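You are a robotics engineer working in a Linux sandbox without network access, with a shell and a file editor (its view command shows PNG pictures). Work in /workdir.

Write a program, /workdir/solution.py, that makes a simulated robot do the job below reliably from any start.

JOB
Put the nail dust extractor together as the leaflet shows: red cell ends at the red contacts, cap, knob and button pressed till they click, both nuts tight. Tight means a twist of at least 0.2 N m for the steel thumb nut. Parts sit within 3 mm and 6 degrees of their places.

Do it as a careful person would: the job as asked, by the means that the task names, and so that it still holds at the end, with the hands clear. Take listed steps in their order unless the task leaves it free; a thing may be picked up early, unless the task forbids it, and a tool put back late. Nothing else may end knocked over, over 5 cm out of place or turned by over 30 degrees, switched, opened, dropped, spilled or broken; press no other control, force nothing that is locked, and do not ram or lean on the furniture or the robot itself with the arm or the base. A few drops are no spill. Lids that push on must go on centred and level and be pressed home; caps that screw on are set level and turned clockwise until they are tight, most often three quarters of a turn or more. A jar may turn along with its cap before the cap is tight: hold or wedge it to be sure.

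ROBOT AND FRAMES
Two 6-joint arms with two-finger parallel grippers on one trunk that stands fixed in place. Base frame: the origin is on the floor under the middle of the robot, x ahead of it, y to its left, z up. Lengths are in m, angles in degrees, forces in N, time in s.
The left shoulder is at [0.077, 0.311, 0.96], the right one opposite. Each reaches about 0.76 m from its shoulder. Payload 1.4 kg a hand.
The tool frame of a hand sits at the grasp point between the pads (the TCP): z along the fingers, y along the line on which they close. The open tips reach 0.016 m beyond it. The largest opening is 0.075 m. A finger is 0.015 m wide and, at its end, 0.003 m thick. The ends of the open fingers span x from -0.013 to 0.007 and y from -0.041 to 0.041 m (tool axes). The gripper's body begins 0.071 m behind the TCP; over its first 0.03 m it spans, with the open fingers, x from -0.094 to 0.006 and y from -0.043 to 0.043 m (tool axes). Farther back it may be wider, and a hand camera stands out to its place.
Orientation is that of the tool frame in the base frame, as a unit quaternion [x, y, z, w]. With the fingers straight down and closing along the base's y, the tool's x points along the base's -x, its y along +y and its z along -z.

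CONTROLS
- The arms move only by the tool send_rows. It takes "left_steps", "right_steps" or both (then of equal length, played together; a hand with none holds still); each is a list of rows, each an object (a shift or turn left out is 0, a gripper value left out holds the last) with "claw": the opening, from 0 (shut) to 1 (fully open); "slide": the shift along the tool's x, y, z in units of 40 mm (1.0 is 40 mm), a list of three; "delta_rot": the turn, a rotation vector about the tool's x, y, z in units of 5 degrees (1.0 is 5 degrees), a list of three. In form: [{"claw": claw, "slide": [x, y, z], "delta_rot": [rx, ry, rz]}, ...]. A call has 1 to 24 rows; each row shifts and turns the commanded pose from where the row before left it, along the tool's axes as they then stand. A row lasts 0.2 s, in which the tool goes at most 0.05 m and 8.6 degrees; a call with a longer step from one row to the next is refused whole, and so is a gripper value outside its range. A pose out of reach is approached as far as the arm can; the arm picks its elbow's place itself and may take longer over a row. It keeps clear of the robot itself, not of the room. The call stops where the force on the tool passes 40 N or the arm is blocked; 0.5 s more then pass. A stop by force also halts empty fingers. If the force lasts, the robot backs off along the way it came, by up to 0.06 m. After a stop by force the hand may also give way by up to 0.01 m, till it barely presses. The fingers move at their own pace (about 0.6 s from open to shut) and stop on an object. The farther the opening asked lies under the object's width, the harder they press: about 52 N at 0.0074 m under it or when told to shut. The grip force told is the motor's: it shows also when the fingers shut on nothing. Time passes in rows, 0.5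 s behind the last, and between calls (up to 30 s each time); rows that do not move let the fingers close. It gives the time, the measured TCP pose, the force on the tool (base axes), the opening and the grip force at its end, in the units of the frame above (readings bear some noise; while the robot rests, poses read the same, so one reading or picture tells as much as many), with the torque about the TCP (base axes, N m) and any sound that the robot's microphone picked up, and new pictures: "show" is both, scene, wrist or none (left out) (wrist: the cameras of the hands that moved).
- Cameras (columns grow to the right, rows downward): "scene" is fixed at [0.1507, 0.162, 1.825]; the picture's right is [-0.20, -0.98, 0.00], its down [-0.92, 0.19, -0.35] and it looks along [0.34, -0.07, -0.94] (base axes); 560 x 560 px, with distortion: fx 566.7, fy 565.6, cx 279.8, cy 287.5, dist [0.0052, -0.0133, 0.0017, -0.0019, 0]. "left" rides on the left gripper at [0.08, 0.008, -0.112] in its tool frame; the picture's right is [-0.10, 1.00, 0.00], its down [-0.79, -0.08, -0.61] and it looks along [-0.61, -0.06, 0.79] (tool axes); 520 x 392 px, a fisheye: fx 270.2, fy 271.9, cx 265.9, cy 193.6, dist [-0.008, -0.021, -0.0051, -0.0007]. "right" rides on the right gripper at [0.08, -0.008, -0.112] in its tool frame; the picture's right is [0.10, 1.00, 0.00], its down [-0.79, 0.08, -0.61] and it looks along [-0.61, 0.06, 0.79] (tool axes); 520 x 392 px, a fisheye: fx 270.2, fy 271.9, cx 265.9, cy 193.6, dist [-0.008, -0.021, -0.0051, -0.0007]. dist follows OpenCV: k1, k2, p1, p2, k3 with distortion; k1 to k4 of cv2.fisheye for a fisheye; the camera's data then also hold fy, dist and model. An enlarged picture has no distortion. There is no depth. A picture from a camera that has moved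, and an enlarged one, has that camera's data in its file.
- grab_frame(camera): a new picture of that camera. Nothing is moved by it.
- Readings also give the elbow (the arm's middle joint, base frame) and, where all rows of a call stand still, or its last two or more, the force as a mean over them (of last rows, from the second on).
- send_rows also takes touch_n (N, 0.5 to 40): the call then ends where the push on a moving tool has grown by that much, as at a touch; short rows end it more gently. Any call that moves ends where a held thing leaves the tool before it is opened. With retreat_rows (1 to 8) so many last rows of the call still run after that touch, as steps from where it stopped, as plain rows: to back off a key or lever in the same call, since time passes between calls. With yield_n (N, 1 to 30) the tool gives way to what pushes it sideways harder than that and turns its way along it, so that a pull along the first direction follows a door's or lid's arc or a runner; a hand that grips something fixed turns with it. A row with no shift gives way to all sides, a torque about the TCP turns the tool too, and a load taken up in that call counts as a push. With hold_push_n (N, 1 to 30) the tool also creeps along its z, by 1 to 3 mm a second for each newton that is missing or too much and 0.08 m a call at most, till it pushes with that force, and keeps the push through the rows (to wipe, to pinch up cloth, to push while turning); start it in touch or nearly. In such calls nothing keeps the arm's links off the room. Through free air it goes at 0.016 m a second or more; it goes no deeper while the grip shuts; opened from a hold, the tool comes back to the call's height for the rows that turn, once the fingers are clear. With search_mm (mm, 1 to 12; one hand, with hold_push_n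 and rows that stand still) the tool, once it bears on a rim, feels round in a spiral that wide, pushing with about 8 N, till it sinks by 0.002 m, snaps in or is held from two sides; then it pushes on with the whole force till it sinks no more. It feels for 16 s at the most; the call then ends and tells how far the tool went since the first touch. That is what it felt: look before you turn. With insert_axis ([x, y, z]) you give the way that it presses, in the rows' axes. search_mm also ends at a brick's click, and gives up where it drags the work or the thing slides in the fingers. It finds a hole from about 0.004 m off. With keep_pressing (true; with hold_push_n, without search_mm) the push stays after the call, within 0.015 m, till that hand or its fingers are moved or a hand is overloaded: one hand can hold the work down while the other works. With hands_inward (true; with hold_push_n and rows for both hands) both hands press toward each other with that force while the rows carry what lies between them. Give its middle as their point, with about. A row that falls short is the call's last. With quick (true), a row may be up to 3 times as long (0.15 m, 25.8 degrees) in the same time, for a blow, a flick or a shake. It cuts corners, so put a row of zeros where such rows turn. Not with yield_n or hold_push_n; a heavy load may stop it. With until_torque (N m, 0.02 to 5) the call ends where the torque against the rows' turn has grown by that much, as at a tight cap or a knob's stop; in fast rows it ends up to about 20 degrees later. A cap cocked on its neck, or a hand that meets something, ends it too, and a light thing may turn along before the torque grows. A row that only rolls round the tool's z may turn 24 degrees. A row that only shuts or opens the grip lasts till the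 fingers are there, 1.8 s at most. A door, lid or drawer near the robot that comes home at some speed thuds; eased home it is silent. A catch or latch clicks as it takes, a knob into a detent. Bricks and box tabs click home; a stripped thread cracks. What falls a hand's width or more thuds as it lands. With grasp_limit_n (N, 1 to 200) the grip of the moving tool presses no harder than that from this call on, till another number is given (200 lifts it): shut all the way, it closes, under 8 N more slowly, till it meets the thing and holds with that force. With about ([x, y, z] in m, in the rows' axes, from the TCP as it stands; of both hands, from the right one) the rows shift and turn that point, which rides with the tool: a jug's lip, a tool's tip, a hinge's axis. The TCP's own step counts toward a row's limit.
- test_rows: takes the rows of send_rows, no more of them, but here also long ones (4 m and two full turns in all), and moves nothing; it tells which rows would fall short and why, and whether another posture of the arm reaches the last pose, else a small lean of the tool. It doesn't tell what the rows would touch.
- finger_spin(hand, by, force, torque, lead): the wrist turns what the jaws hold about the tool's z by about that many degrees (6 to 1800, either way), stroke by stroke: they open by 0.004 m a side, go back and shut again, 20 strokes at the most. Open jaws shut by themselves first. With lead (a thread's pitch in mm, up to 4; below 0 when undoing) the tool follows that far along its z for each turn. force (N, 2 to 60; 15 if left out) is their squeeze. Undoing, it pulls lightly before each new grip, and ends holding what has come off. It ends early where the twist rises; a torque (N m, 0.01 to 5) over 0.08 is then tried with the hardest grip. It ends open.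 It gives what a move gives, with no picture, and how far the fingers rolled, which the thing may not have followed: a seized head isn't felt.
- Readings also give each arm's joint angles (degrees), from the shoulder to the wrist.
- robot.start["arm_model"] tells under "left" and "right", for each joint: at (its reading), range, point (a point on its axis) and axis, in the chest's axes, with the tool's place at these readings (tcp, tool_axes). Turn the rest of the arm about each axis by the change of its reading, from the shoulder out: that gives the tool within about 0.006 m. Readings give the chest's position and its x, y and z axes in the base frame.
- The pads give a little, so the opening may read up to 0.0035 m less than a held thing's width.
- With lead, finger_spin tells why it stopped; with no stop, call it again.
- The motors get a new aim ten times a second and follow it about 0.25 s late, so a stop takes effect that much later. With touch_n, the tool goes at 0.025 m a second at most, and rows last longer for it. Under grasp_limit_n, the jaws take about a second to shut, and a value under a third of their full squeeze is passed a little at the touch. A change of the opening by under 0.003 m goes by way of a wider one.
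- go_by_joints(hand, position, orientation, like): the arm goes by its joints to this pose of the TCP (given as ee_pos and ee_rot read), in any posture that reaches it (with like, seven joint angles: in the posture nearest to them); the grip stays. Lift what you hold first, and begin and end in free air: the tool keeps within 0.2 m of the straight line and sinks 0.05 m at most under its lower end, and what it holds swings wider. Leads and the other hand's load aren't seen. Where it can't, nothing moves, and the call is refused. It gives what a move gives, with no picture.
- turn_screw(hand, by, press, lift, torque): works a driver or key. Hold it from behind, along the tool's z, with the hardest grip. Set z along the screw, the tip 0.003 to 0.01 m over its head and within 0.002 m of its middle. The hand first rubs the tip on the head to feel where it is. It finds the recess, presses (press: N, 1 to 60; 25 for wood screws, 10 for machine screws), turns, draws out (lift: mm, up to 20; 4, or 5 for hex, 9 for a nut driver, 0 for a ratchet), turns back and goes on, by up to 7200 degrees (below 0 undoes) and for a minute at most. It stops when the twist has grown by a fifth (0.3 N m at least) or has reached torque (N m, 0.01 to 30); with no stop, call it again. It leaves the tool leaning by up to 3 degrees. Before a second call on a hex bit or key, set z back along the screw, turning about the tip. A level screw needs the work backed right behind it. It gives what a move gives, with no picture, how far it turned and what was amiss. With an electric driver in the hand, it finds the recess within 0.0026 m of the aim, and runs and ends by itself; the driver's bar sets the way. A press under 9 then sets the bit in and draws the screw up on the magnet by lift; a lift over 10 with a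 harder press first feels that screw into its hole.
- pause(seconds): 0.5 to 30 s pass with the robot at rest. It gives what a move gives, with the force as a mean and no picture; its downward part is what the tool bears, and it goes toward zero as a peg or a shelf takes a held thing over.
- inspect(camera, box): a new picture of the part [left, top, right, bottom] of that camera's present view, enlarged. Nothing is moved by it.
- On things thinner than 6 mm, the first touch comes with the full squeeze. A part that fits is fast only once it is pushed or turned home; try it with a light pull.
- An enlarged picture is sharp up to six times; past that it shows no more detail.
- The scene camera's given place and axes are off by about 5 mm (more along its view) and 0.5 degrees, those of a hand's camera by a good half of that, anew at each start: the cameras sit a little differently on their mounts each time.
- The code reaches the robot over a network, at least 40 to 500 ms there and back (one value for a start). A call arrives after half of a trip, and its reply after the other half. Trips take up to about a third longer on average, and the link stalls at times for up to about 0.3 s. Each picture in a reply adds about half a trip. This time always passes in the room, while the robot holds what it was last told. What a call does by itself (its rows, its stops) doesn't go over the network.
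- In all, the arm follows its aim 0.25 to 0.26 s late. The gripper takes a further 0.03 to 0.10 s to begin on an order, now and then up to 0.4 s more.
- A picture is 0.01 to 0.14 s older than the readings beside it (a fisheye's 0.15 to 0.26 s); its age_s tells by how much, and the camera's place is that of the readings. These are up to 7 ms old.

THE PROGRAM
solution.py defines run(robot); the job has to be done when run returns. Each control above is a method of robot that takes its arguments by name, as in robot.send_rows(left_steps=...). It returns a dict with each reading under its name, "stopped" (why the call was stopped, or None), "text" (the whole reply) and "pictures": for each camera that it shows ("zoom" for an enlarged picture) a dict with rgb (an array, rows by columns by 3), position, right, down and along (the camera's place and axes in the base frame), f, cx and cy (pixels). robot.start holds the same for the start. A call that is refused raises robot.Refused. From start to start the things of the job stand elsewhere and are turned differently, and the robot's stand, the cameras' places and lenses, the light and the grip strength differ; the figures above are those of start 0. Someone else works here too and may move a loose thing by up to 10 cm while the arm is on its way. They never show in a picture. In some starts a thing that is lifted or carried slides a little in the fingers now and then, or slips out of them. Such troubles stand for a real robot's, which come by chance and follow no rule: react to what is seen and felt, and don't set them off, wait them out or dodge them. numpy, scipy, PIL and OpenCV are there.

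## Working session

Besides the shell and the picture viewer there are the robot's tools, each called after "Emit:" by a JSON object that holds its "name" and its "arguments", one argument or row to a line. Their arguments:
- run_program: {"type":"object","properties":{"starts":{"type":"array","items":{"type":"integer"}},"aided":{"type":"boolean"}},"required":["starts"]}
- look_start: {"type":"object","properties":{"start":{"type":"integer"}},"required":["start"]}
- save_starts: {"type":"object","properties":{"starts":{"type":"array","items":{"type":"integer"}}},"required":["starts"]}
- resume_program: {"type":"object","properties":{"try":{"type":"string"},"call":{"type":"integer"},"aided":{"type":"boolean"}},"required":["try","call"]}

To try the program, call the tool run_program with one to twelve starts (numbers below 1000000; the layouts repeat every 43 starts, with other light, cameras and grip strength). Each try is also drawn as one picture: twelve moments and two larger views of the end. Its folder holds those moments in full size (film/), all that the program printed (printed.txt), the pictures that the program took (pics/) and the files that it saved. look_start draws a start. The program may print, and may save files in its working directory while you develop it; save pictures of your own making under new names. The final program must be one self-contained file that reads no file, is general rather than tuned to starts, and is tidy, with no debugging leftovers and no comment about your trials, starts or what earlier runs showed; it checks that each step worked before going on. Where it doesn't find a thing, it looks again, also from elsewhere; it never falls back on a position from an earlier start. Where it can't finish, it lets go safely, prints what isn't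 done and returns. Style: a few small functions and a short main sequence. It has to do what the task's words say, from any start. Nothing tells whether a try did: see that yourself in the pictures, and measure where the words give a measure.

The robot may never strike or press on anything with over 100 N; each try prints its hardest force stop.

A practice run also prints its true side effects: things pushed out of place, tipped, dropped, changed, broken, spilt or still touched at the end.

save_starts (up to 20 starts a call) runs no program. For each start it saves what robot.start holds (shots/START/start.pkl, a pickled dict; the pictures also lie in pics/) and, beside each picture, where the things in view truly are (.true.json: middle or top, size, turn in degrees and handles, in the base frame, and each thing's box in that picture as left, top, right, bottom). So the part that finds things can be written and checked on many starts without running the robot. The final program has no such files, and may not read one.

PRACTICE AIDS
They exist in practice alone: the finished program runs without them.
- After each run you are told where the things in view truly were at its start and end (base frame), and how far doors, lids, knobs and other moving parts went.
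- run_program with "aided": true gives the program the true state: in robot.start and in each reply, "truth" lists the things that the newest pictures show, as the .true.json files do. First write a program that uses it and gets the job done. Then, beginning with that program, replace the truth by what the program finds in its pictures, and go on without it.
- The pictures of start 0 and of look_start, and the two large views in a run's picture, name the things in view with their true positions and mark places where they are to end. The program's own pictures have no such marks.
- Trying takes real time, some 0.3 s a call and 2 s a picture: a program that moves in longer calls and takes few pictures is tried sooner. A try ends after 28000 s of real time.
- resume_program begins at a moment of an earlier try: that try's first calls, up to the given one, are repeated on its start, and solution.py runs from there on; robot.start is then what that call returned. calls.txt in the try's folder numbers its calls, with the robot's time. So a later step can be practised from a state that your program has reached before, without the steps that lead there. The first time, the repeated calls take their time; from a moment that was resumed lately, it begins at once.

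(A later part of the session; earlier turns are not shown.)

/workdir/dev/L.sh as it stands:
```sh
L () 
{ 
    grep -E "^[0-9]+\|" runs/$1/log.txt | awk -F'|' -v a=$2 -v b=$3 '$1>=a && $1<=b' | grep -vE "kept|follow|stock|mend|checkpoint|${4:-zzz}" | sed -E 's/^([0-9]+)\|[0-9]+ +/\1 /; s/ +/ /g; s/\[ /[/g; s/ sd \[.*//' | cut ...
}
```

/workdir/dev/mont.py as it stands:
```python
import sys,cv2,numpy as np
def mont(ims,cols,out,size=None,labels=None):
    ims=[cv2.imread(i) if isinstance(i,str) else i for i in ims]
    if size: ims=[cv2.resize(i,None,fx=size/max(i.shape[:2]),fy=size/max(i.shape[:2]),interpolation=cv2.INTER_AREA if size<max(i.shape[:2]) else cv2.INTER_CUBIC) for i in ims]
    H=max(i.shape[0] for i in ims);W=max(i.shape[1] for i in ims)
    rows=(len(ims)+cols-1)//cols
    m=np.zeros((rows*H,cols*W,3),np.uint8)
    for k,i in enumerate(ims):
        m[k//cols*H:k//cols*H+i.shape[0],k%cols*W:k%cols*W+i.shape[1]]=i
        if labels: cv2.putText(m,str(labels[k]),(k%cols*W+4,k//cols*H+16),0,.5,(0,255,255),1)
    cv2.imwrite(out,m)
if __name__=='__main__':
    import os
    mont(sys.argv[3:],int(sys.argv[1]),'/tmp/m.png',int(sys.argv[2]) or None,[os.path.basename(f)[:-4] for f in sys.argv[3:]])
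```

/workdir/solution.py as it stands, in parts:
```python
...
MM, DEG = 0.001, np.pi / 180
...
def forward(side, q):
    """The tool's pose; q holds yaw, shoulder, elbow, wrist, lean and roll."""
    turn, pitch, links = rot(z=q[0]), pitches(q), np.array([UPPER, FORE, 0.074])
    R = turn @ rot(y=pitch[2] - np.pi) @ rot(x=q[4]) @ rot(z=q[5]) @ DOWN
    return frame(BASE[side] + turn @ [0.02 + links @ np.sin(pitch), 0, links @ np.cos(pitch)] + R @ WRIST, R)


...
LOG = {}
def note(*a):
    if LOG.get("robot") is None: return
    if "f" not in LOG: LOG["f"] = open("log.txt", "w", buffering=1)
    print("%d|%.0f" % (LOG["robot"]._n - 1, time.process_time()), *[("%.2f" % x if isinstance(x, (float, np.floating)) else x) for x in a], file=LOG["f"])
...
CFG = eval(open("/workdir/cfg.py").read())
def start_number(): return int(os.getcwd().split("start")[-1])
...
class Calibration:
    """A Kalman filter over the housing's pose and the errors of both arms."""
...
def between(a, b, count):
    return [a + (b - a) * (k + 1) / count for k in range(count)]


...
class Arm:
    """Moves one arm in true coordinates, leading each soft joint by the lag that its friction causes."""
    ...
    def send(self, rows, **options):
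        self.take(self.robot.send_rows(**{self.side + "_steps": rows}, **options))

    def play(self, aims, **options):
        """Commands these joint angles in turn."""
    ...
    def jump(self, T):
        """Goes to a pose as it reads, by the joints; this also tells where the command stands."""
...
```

View /tmp/m.png

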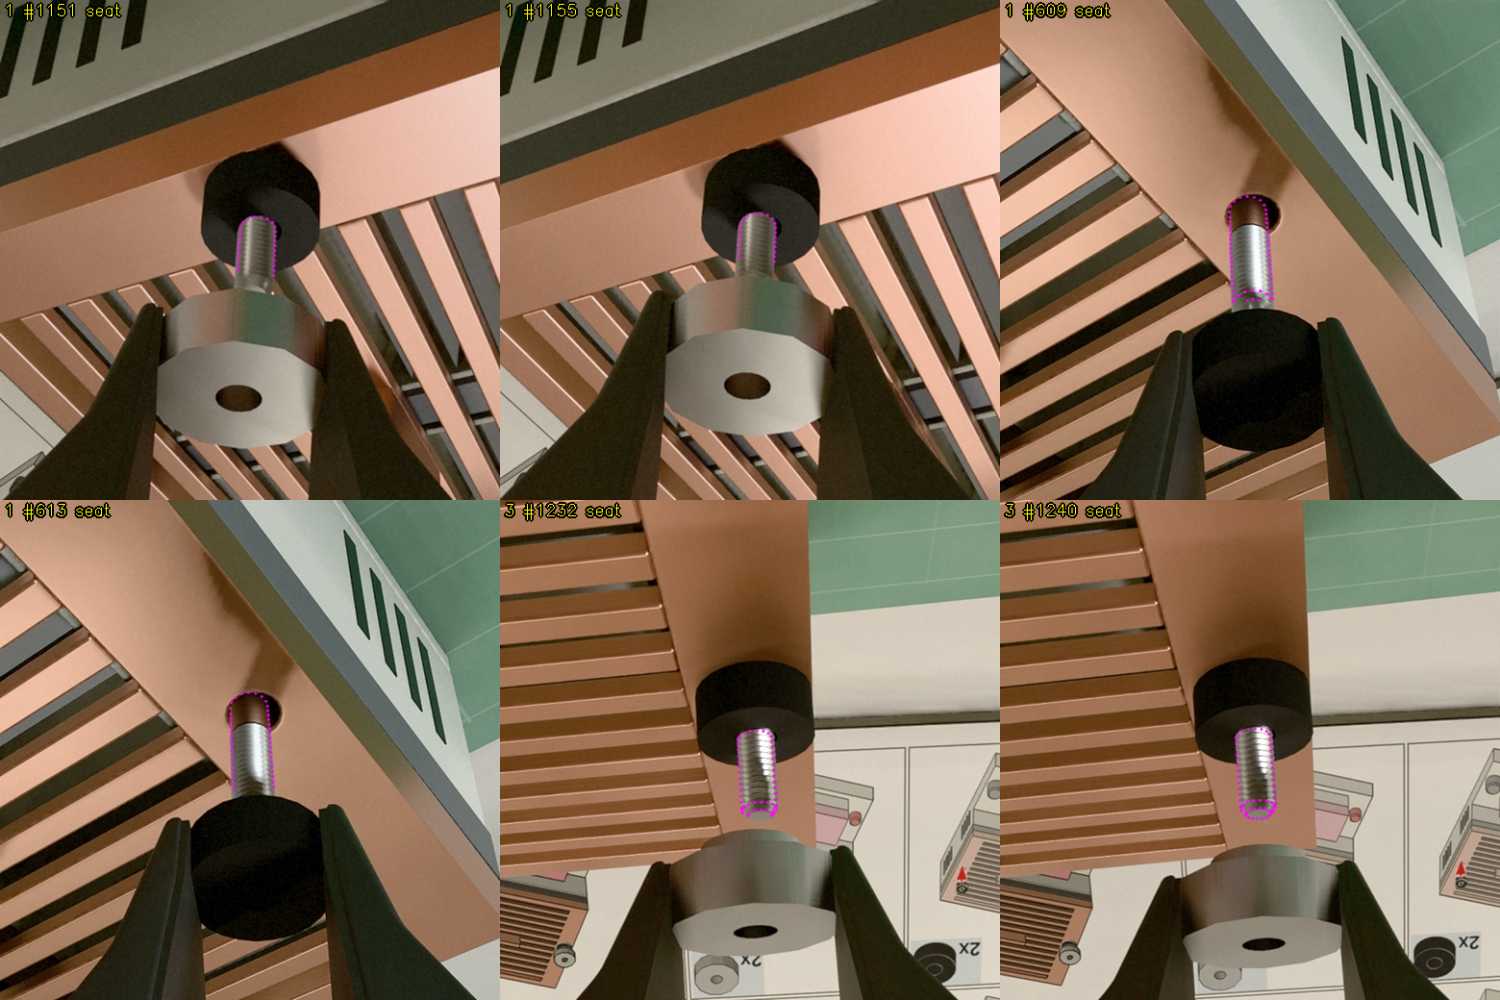

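```bash
cd /workdir && . dev/L.sh; W=170 L 017_start8 618 760 "TRUTH" | head -14; echo ...;  W=170 L 017_start8 730 760 "TRUTH" | head -30; tail -12 runs/017_start8/log.txt | cut -c1-160; cat dev/tq.py
```

```text
618 check_seat frame 0.58 [0.44 -0.26 1.01 -0.09 -0.55 -0.14] shown 0.88
618 <genexpr> frame 0.58 [0.13 -0. 0.37 -0.1 -0.64 -0.04] shown 0.88
618 <genexpr> frame 0.59 [-1.1 0.04 2.29 -0.44 -3.5 -0.07] shown 0.88
618 rise 8.97 0.58 0.59
618 ===== filter
618 plan filter right seat cost 3.74 tilt 40.00 54 75 64 [-6. 37. 111. -8. 14. 17.] [50. 57. 55. 36. -30. -44.]
623 relocated filter 0.75 [-5. 0.18 -0.81 -0.21 -1.85 -0.69] z 745.08 tilt 0.48
625 check_place filter 0.75 [-0.89 -0.18 -0.76 -0.54 0.24 -0.09] shown 1.00
628 check_place filter 0.72 [0.16 -0.17 -0.46 -0.34 0.14 0.02] shown 1.00
630 sink 1.23 [-0.06 1.18 0.08 -0.15 0.03 0.11]
632 sink -0.73 [-0.03 -0.49 -0.05 0.14 0.05 -0.06]
635 sink 0.65 [0.07 0.48 0.04 -0.09 0. 0.04]
637 sink 0.43 [0.06 0.33 -0.01 -0.07 -0.07 0.03]
638 settled [-0.18 0.09 -0.09 0.45 -0. 0.22]
...
731 sink -0.95 [0.03 0.4 -2.37 5.06 -0.11 -0.47]
733 sink -0.83 [0.93 -1.72 4.7 -1.58 -2.01 -0.59]
752 TEXT right hand out of reach, approached as far as the arm can: row 24 (row 24: joint 3 at its end (1 is at the shoulder); short by 0.003 m and 1.0 degrees)
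752 TROUBLE the right arm was stopped: out of reach
756 n, another exception occurred:
    self.send([row for row, _, _ in batch], **options)
    ~~~~~~~~~^^^^^^^^^^^^^^^^^^^^^^^^^^^^^^^^^^^^^^^^^
  File "solution.py", line 853, in send
    self.take(self.robot.send_rows(**{self.side + "_steps": rows}, **options))
              ~~~~~~~~~~~~~~~~~~~~^^^^^^^^^^^^^^^^^^^^^^^^^^^^^^^^^^^^^^^^^^^
           ~~~~~~~~~~~~^^
Refused: row 1 steps farther than a row can; nothing moved

"""tq.py run from to: per call aim-q and dq in degrees"""
from d import *
T=traces(sys.argv[1]); last={}
for t in T:
    s=t['side']
    if int(sys.argv[2])<=t['n']<=int(sys.argv[3]): print(t['n'],s[0],'%.0f'%t['r']['time_s'],'aim-q',(t['aim']-t['q'])/DEG,'dq',(t['q']-last.get(s,t['q']))/DEG,'F',t['r'][s+'_contact_force'])
    last[s]=t['q']
print(last[s]/DEG)
```

```bash
cd /workdir && . dev/L.sh; W=170 L 017_start8 638 730 "TRUTH|genexpr" | head -40; cd dev; python tq.py 017_start8 648 690 | cut -c1-150
```

```text
638 settled [-0.18 0.09 -0.09 0.45 -0. 0.22]
639 closed 53.10 54
641 study_hold filter 0.72 [-0.42 -0.3 0.17 -0.29 0.1 -0.27] shown 0.95
644 study_hold filter 0.74 [-0.89 -0.16 0.18 0.22 0.07 -0.1 ] shown 0.95
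645 housing right 0.55 [-0.77 -0.78 -0.68 0.06 0.21 -0.27]
648 seat 0.57 [-0.29 1.18 0.79 -0.1 0.03 -0.09]
648 guide 0.56 [-0.46 -0.33 0.01 -0. -0. -0.03]
654 seat 0.57 [-0.5 1.65 0.42 -0.13 0.02 -0.09]
654 guide 0.56 [-0.44 -0.23 0.01 -0. -0. 0.02]
663 seat 0.55 [-0.75 1.7 0.16 -0.06 0.03 -0.09]
663 guide 0.58 [-0.45 -0.24 0.01 -0. -0. 0.05]
673 sink 5.00 [-0. 4.7 -4.11 0.09 -0.1 0.03]
680 sink -0.85 [0.17 -0.37 -0.2 0.97 -0.44 -0.13]
682 sink -0.59 [0.11 0.15 -0.8 0.55 -0.32 -0.01]
685 sink -0.51 [0.16 0.24 -0.97 0.82 -0.19 -0.01]
687 sink 0.67 [0.23 0.02 0.77 -0.38 -1.01 0.1 ]
689 sink -0.54 [-0.03 0.61 -2.02 1.96 -0.08 -0.01]
691 sink -0.54 [0.07 -0.55 0.62 0.2 -0.47 -0.02]
693 sink -0.50 [0.05 -0.69 0.3 1.29 -0.15 -0.05]
701 sink 1.02 [0.62 0.53 0.08 0.12 -2.66 0.02]
712 sink 1.05 [0.62 1.58 -1.61 0.81 -2.96 0.01]
714 sink -1.25 [0.74 -3.85 6.66 -2.02 -3.09 -0.52]
721 sink -0.77 [0.11 -0.2 0.22 1.03 -1.5 -0.32]
723 sink -0.94 [0.1 -1.34 2.72 -0.61 -1.48 -0.16]
725 sink -1.11 [0.17 -1. 1.95 -0.22 -1.31 -0.21]
727 sink -0.94 [0.07 -0.51 -0.04 1.85 -1. -0.55]
729 sink -0.92 [0.08 -0.91 1.38 0.17 -1.09 -0.41]
649 r 1293 aim-q [ 0.04 -0.01 -0.02  0.24 -0.04 -0.01] dq [-0.04  0.01  0.02 -0.77  0.04  0.01] F [-3.5, -4.7, -1.7]
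650 r 1296 aim-q [-0.02 -0.03  0.03 -0.31 -0.03 -0.01] dq [ 0.02  0.03 -0.03  0.55  0.03  0.01] F [-4.1, -2.9, -0.7]
651 r 1299 aim-q [-0.06 -0.01 -0.   -0.22  0.08  0.01] dq [ 0.06  0.01  0.   -0.08 -0.08 -0.01] F [-2.9, -4.3, -1.5]
652 r 1302 aim-q [-0.02 -0.05  0.1  -0.17  0.   -0.01] dq [ 0.02  0.05 -0.1  -0.08 -0.    0.01] F [-0.1, 0.7, -0.2]
655 r 1306 aim-q [-0.02  0.04 -0.08 -0.14  0.    0.01] dq [ 0.02 -0.04  0.08 -0.01 -0.   -0.01] F [-2.9, -5.6, -1.6]
656 r 1309 aim-q [ 0.03 -0.03  0.09 -0.23 -0.   -0.02] dq [-0.03  0.03 -0.09  0.01  0.    0.02] F [-2.5, -3.3, -0.8]
657 r 1312 aim-q [ 0.01 -0.   -0.01 -0.21  0.01  0.05] dq [-0.01  0.    0.01  0.08 -0.01 -0.05] F [-5.0, -7.5, -1.5]
658 r 1316 aim-q [ 0.04  0.03 -0.   -0.24 -0.08 -0.01] dq [-0.04 -0.03  0.    0.02  0.08  0.01] F [-4.4, -8.9, -2.4]
659 r 1319 aim-q [-0.05 -0.02  0.08  0.25  0.01  0.  ] dq [ 0.05  0.02 -0.08 -0.47 -0.01 -0.  ] F [-5.9, -8.1, -1.5]
660 r 1322 aim-q [-0.06 -0.01  0.53  0.14  0.03 -0.04] dq [ 0.06  0.01 -0.53  0.16 -0.03  0.04] F [-4.6, -7.3, 0.5]
661 r 1325 aim-q [ 0.02 -0.03  0.29 -0.01 -0.04  0.02] dq [-0.02  0.03 -0.29  0.61  0.04 -0.02] F [-1.2, -2.7, 0.1]
664 r 1329 aim-q [-0.06  0.03  0.12  0.01 -0.03  0.  ] dq [ 0.06 -0.03 -0.12  0.29  0.03 -0.  ] F [-6.0, -8.2, -1.7]
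665 r 1332 aim-q [-0.06 -0.    0.58 -0.12  0.16  0.01] dq [ 0.06  0.   -0.58  0.12 -0.43 -0.01] F [-6.1, -9.4, -1.0]
666 r 1335 aim-q [ 0.08  0.04  0.99 -0.83 -0.04 -0.03] dq [-0.08 -0.04 -0.99  1.32  0.04  0.03] F [-9.2, -12.7, -1.5]
667 r 1338 aim-q [-0.05 -0.05  0.73 -0.03  0.19 -0.  ] dq [ 0.05  0.05 -0.73  0.03 -0.02  0.  ] F [-8.5, -12.1, -1.4]
668 r 1342 aim-q [ 0.    0.06  0.97 -0.18 -0.02  0.04] dq [-0.   -0.06 -0.97  0.91  0.02 -0.04] F [-9.0, -12.8, -1.3]
669 r 1344 aim-q [ 0.    0.02  0.92  0.24 -0.01  0.  ] dq [-0.   -0.02 -0.92  0.49  0.01 -0.  ] F [-10.2, -13.2, -2.1]
670 r 1348 aim-q [-0.01  0.03  1.8  -0.12 -0.01 -0.01] dq [ 0.01 -0.03 -1.8   1.22  0.01  0.01] F [-4.7, -6.6, -0.6]
671 r 1351 aim-q [-0.03  0.02  1.41 -0.25  0.01 -0.  ] dq [ 0.03 -0.02 -1.41  1.82 -0.01  0.  ] F [-5.0, -8.8, -1.2]
672 r 1354 aim-q [-0.01 -0.2   1.99 -0.49  0.03  0.01] dq [ 0.01  0.2  -1.99  1.5  -0.03 -0.01] F [-4.1, -7.0, 0.4]
673 r 1359 aim-q [ 0.    2.13  4.11 -0.09  0.1  -0.03] dq [-0.    4.7  -4.11  0.09 -0.1   0.03] F [-5.2, -7.6, 6.7]
674 r 1360 aim-q [ 0.06 -0.19  2.2  -0.71  0.1   0.01] dq [-0.06  0.19 -2.2   0.71 -0.1  -0.01] F [-9.9, -13.5, -1.9]
675 r 1364 aim-q [ 0.07 -0.98  3.67 -1.53 -0.12 -0.03] dq [-0.07  0.98 -3.67  6.89  0.12  0.03] F [-11.0, -14.3, -2.4]
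676 r 1367 aim-q [ 0.01 -1.89  5.43 -2.13 -0.41 -0.07] dq [-0.01  1.89 -5.43  3.13  0.8   0.07] F [-10.5, -13.4, -3.3]
677 r 1370 aim-q [-0.02 -2.84  6.81 -3.07 -0.1   0.02] dq [ 0.02  2.84 -6.81  4.85 -0.28 -0.02] F [-8.2, -10.2, -2.0]
678 r 1373 aim-q [-0.02 -4.48  8.82 -4.27 -0.06 -0.01] dq [ 0.02  4.48 -3.6   5.61  0.06  0.01] F [2.0, 3.5, 0.4]
679 r 1376 aim-q [-0.32 -3.23 10.29 -3.2   1.45 -0.03] dq [ 0.32  3.23 -1.47  0.52 -1.45  0.03] F [1.6, 4.7, 6.0]
680 r 1379 aim-q [-0.17 -3.11 10.49 -0.97  0.44  0.13] dq [ 0.17 -0.37 -0.2   0.97 -0.44 -0.13] F [-5.2, -5.9, 2.4]
681 r 1380 aim-q [-0.15  0.06  9.9   0.27  0.27 -0.02] dq [ 0.15 -0.06  0.59 -0.27 -0.27  0.02] F [-7.7, -8.4, 8.1]
682 r 1382 aim-q [-0.11 -3.38 10.7  -0.55  0.32  0.01] dq [ 0.11  0.15 -0.8   0.55 -0.32 -0.01] F [0.4, 0.5, 4.8]
683 r 1383 aim-q [-0.18  0.1  10.12  0.32  0.32  0.05] dq [ 0.18 -0.1   0.59 -0.32 -0.32 -0.05] F [-4.1, -4.2, 8.8]
684 r 1386 aim-q [-0.18 -0.37 10.41 -3.47  0.96 -0.13] dq [ 0.18  0.37 -0.29 -0.26 -0.96  0.13] F [-1.2, 0.4, 9.6]
685 r 1388 aim-q [-0.16 -3.38 11.37 -0.82  0.19  0.01] dq [ 0.16  0.24 -0.97  0.82 -0.19 -0.01] F [3.4, 1.8, 5.9]
686 r 1389 aim-q [-0.07  0.19 10.59  0.33  0.1   0.07] dq [ 0.07 -0.19  0.78 -0.33 -0.1  -0.07] F [-0.7, -0.8, 8.0]
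687 r 1391 aim-q [-0.23  2.52  9.82  0.38  1.01 -0.1 ] dq [ 0.23  0.02  0.77 -0.38 -1.01  0.1 ] F [1.3, 2.3, 15.4]
688 r 1392 aim-q [-0.07  0.1   9.9  -0.13  0.23  0.1 ] dq [ 0.07 -0.1  -0.08  0.13 -0.23 -0.1 ] F [-3.2, -4.9, 8.3]
689 r 1394 aim-q [ 0.03 -3.78 11.92 -1.96  0.08  0.01] dq [-0.03  0.61 -2.02  1.96 -0.08 -0.01] F [-2.5, -4.5, 3.3]
690 r 1396 aim-q [-0.16  0.21 10.71  0.68  0.39  0.02] dq [ 0.16 -0.21  1.21 -0.68 -0.39 -0.02] F [-3.5, -4.5, 10.2]
[ 64.58  38.01   1.3  -48.31 -68.79 113.59]
```

```bash
cd /workdir && cat build.py sub.py cfg.py; head -c 900 runs/017_start8/calls.txt; grep -n "^66[4-6] " runs/017_start8/calls.txt | cut -c1-400
```

```text
import glob,sys,re
final=sys.argv[1:]==['final']
text='\n\n\n'.join(open(f).read().strip('\n') for f in sorted(glob.glob('/workdir/src/*.py')) if not(final and 'dbg' in f))+'\n'
if final: text=re.sub(r'\n{4,}','\n\n\n',''.join(l for l in text.splitlines(True) if not l.rstrip().endswith('# dbg')))
open('/workdir/solution.py','w').write(text); compile(text,'s','exec'); print(text.count('\n'),'lines')
def sub(p,a,b):
    p='/workdir/src/'+p; s=open(p).read(); assert s.count(a)>=1,(p,a); open(p,'w').write(s.replace(a,b))
{"minutes": 70}
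1 1.3 s go_by_joints
2 2.9 s go_by_joints
3 3.2 s inspect
4 5.9 s send_rows
5 8.5 s send_rows
6 8.9 s inspect
7 10.6 s send_rows
8 14.6 s send_rows
9 14.9 s inspect
10 19.4 s send_rows
11 19.7 s inspect
12 24.6 s send_rows
13 25.0 s inspect
14 30.4 s send_rows
15 30.7 s inspect
16 36.5 s send_rows
17 37.5 s send_rows
18 40.2 s send_rows
19 40.5 s inspect
20 42.2 s send_rows
21 47.1 s send_rows
22 47.5 s inspect
23 52.1 s send_rows
24 52.5 s inspect
25 57.6 s send_rows
26 58.0 s inspect
27 61.5 s send_rows
28 61.9 s inspect
29 67.9 s send_rows
30 69.2 s send_rows
31 70.2 s send_rows
32 74.9 s send_rows
33 75.2 s inspect
34 78.9 s send_rows
35 79.2 s inspect
36 82.3 s send_rows
37 82.6 s inspect
38 86.3 s send_rows
39 86.6 s inspect
40 90.1 s send_rows
41 90.5 s inspect
42 94.0 s send_rows
43 95.1 s send_rows
44 100.8 s send_rows
45 101.1 s inspect
46 105.6 s send_rows
47 105.9 s inspect
4664:664 1329.0 s send_rows
665:665 1332.1 s send_rows
666:666 1335.2 s send_rows
```

```bash
cd /workdir && cat > dev/exp_drift.py <<'EOF'
def run(robot):
    LOG["robot"] = robot
    s = start_number(); note("wall", time.time())
    if time.time() > CFG["not_after"]: return
    arm = Arm(robot, "left", Calibration())
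    q0 = np.array([5, 40, 45, 40, 10, 10.]) * DEG
    q0[1] = 38 * DEG; q0[3] = 60 * DEG
    if s >= 12: q0[1:4] = np.array([20, 85, 45]) * DEG
    note("pose", forward("left", q0)[:3, 3])
    E = np.eye(6) * DEG
    def centre():
        out = []
        for g in (1, -1):
            arm.play(between(arm.aim, q0 - g * 4 * DEG, 3) + [q0 - g * 4 * DEG] + between(q0 - g * 4 * DEG, q0, 6) + [q0] * 2); out.append(arm.q)
        return (out[0] + out[1]) / 2
    mendlike = [q0 - 1.3 * E[3], q0 - 2.5 * E[3], q0 - 2.5 * E[3]] + between(q0 - 0.2 * E[3], q0 + 1.2 * E[3], 5) + [q0 + 1.2 * E[3]] * 2 + [q0]
    P = dict(none=lambda: None, zero=lambda: arm.play([q0] * 12), mend=lambda: arm.play(mendlike),
             sink=lambda: arm.play(between(q0, q0 + 3 * E[1], 6) + between(q0 + 3 * E[1], q0, 6)),
             rounding=lambda: arm.send([{"slide": [0, 0, -0.0004]}] * 12 + [{"slide": [0, 0, 0.0048]}]),
             shift=lambda: arm.send([{"slide": [0.1, 0, -0.1]}, {"slide": [-0.1, 0, 0.1]}] * 6),
             bigwrist=lambda: arm.play([q0 - 7 * E[3], q0] * 6),
             single=lambda: [arm.play([q]) for q in (q0 + 0.3 * E[3], q0, q0 + 0.5 * E[4], q0)],
             roll=lambda: arm.play([q0 - 7 * E[5], q0] * 6), lean=lambda: arm.play([q0 - 3 * E[4], q0] * 6),
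             spin=lambda: arm.send([{"delta_rot": [0, 1, 0]}, {"delta_rot": [0, -1, 0]}] * 6),
             rejump=lambda: arm.jump(forward("left", arm.q)))
    names = list(P)
    for name in ([names[s], names[(s + 5) % 12]] if s < 12 else [names[[2, 3, 5, 6, 7, 11, 4, 1][s - 12]]]):
        arm.jump(forward("left", q0 + 3 * DEG)); arm.jump(forward("left", q0)); a = centre()
        for _ in range(14): P[name]()
        t = arm.reading["time_s"]; b = centre()
        note("DRIFT", name, "c0", (a - q0) / DEG, "c1-c0", (b - a) / DEG, "tool", np.r_[(inv(forward("left", a)) @ forward("left", b))[:3, 3] * 1e3], t)
EOF
cat > dev/mkexp.sh <<'EOF'
cd /workdir && python build.py && (echo; echo; cat dev/$1) >> solution.py
EOF
sh dev/mkexp.sh exp_drift.py; echo "{\"minutes\": 15, \"not_after\": $(( $(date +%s) + 1200 ))}" > cfg.py; cd dev; python -c "
from d import *
for q in ([5,38,45,60,10,10],[5,20,85,45,10,10]): print(forward('left',np.array(q)*DEG)[:3,3], forward('left',np.array(q)*DEG+4*DEG)[:3,3])"
```

```text
1888 lines
[0.58 0.37 1.04] [0.55 0.41 0.98]
[0.5  0.36 0.97] [0.46 0.39 0.92]
```

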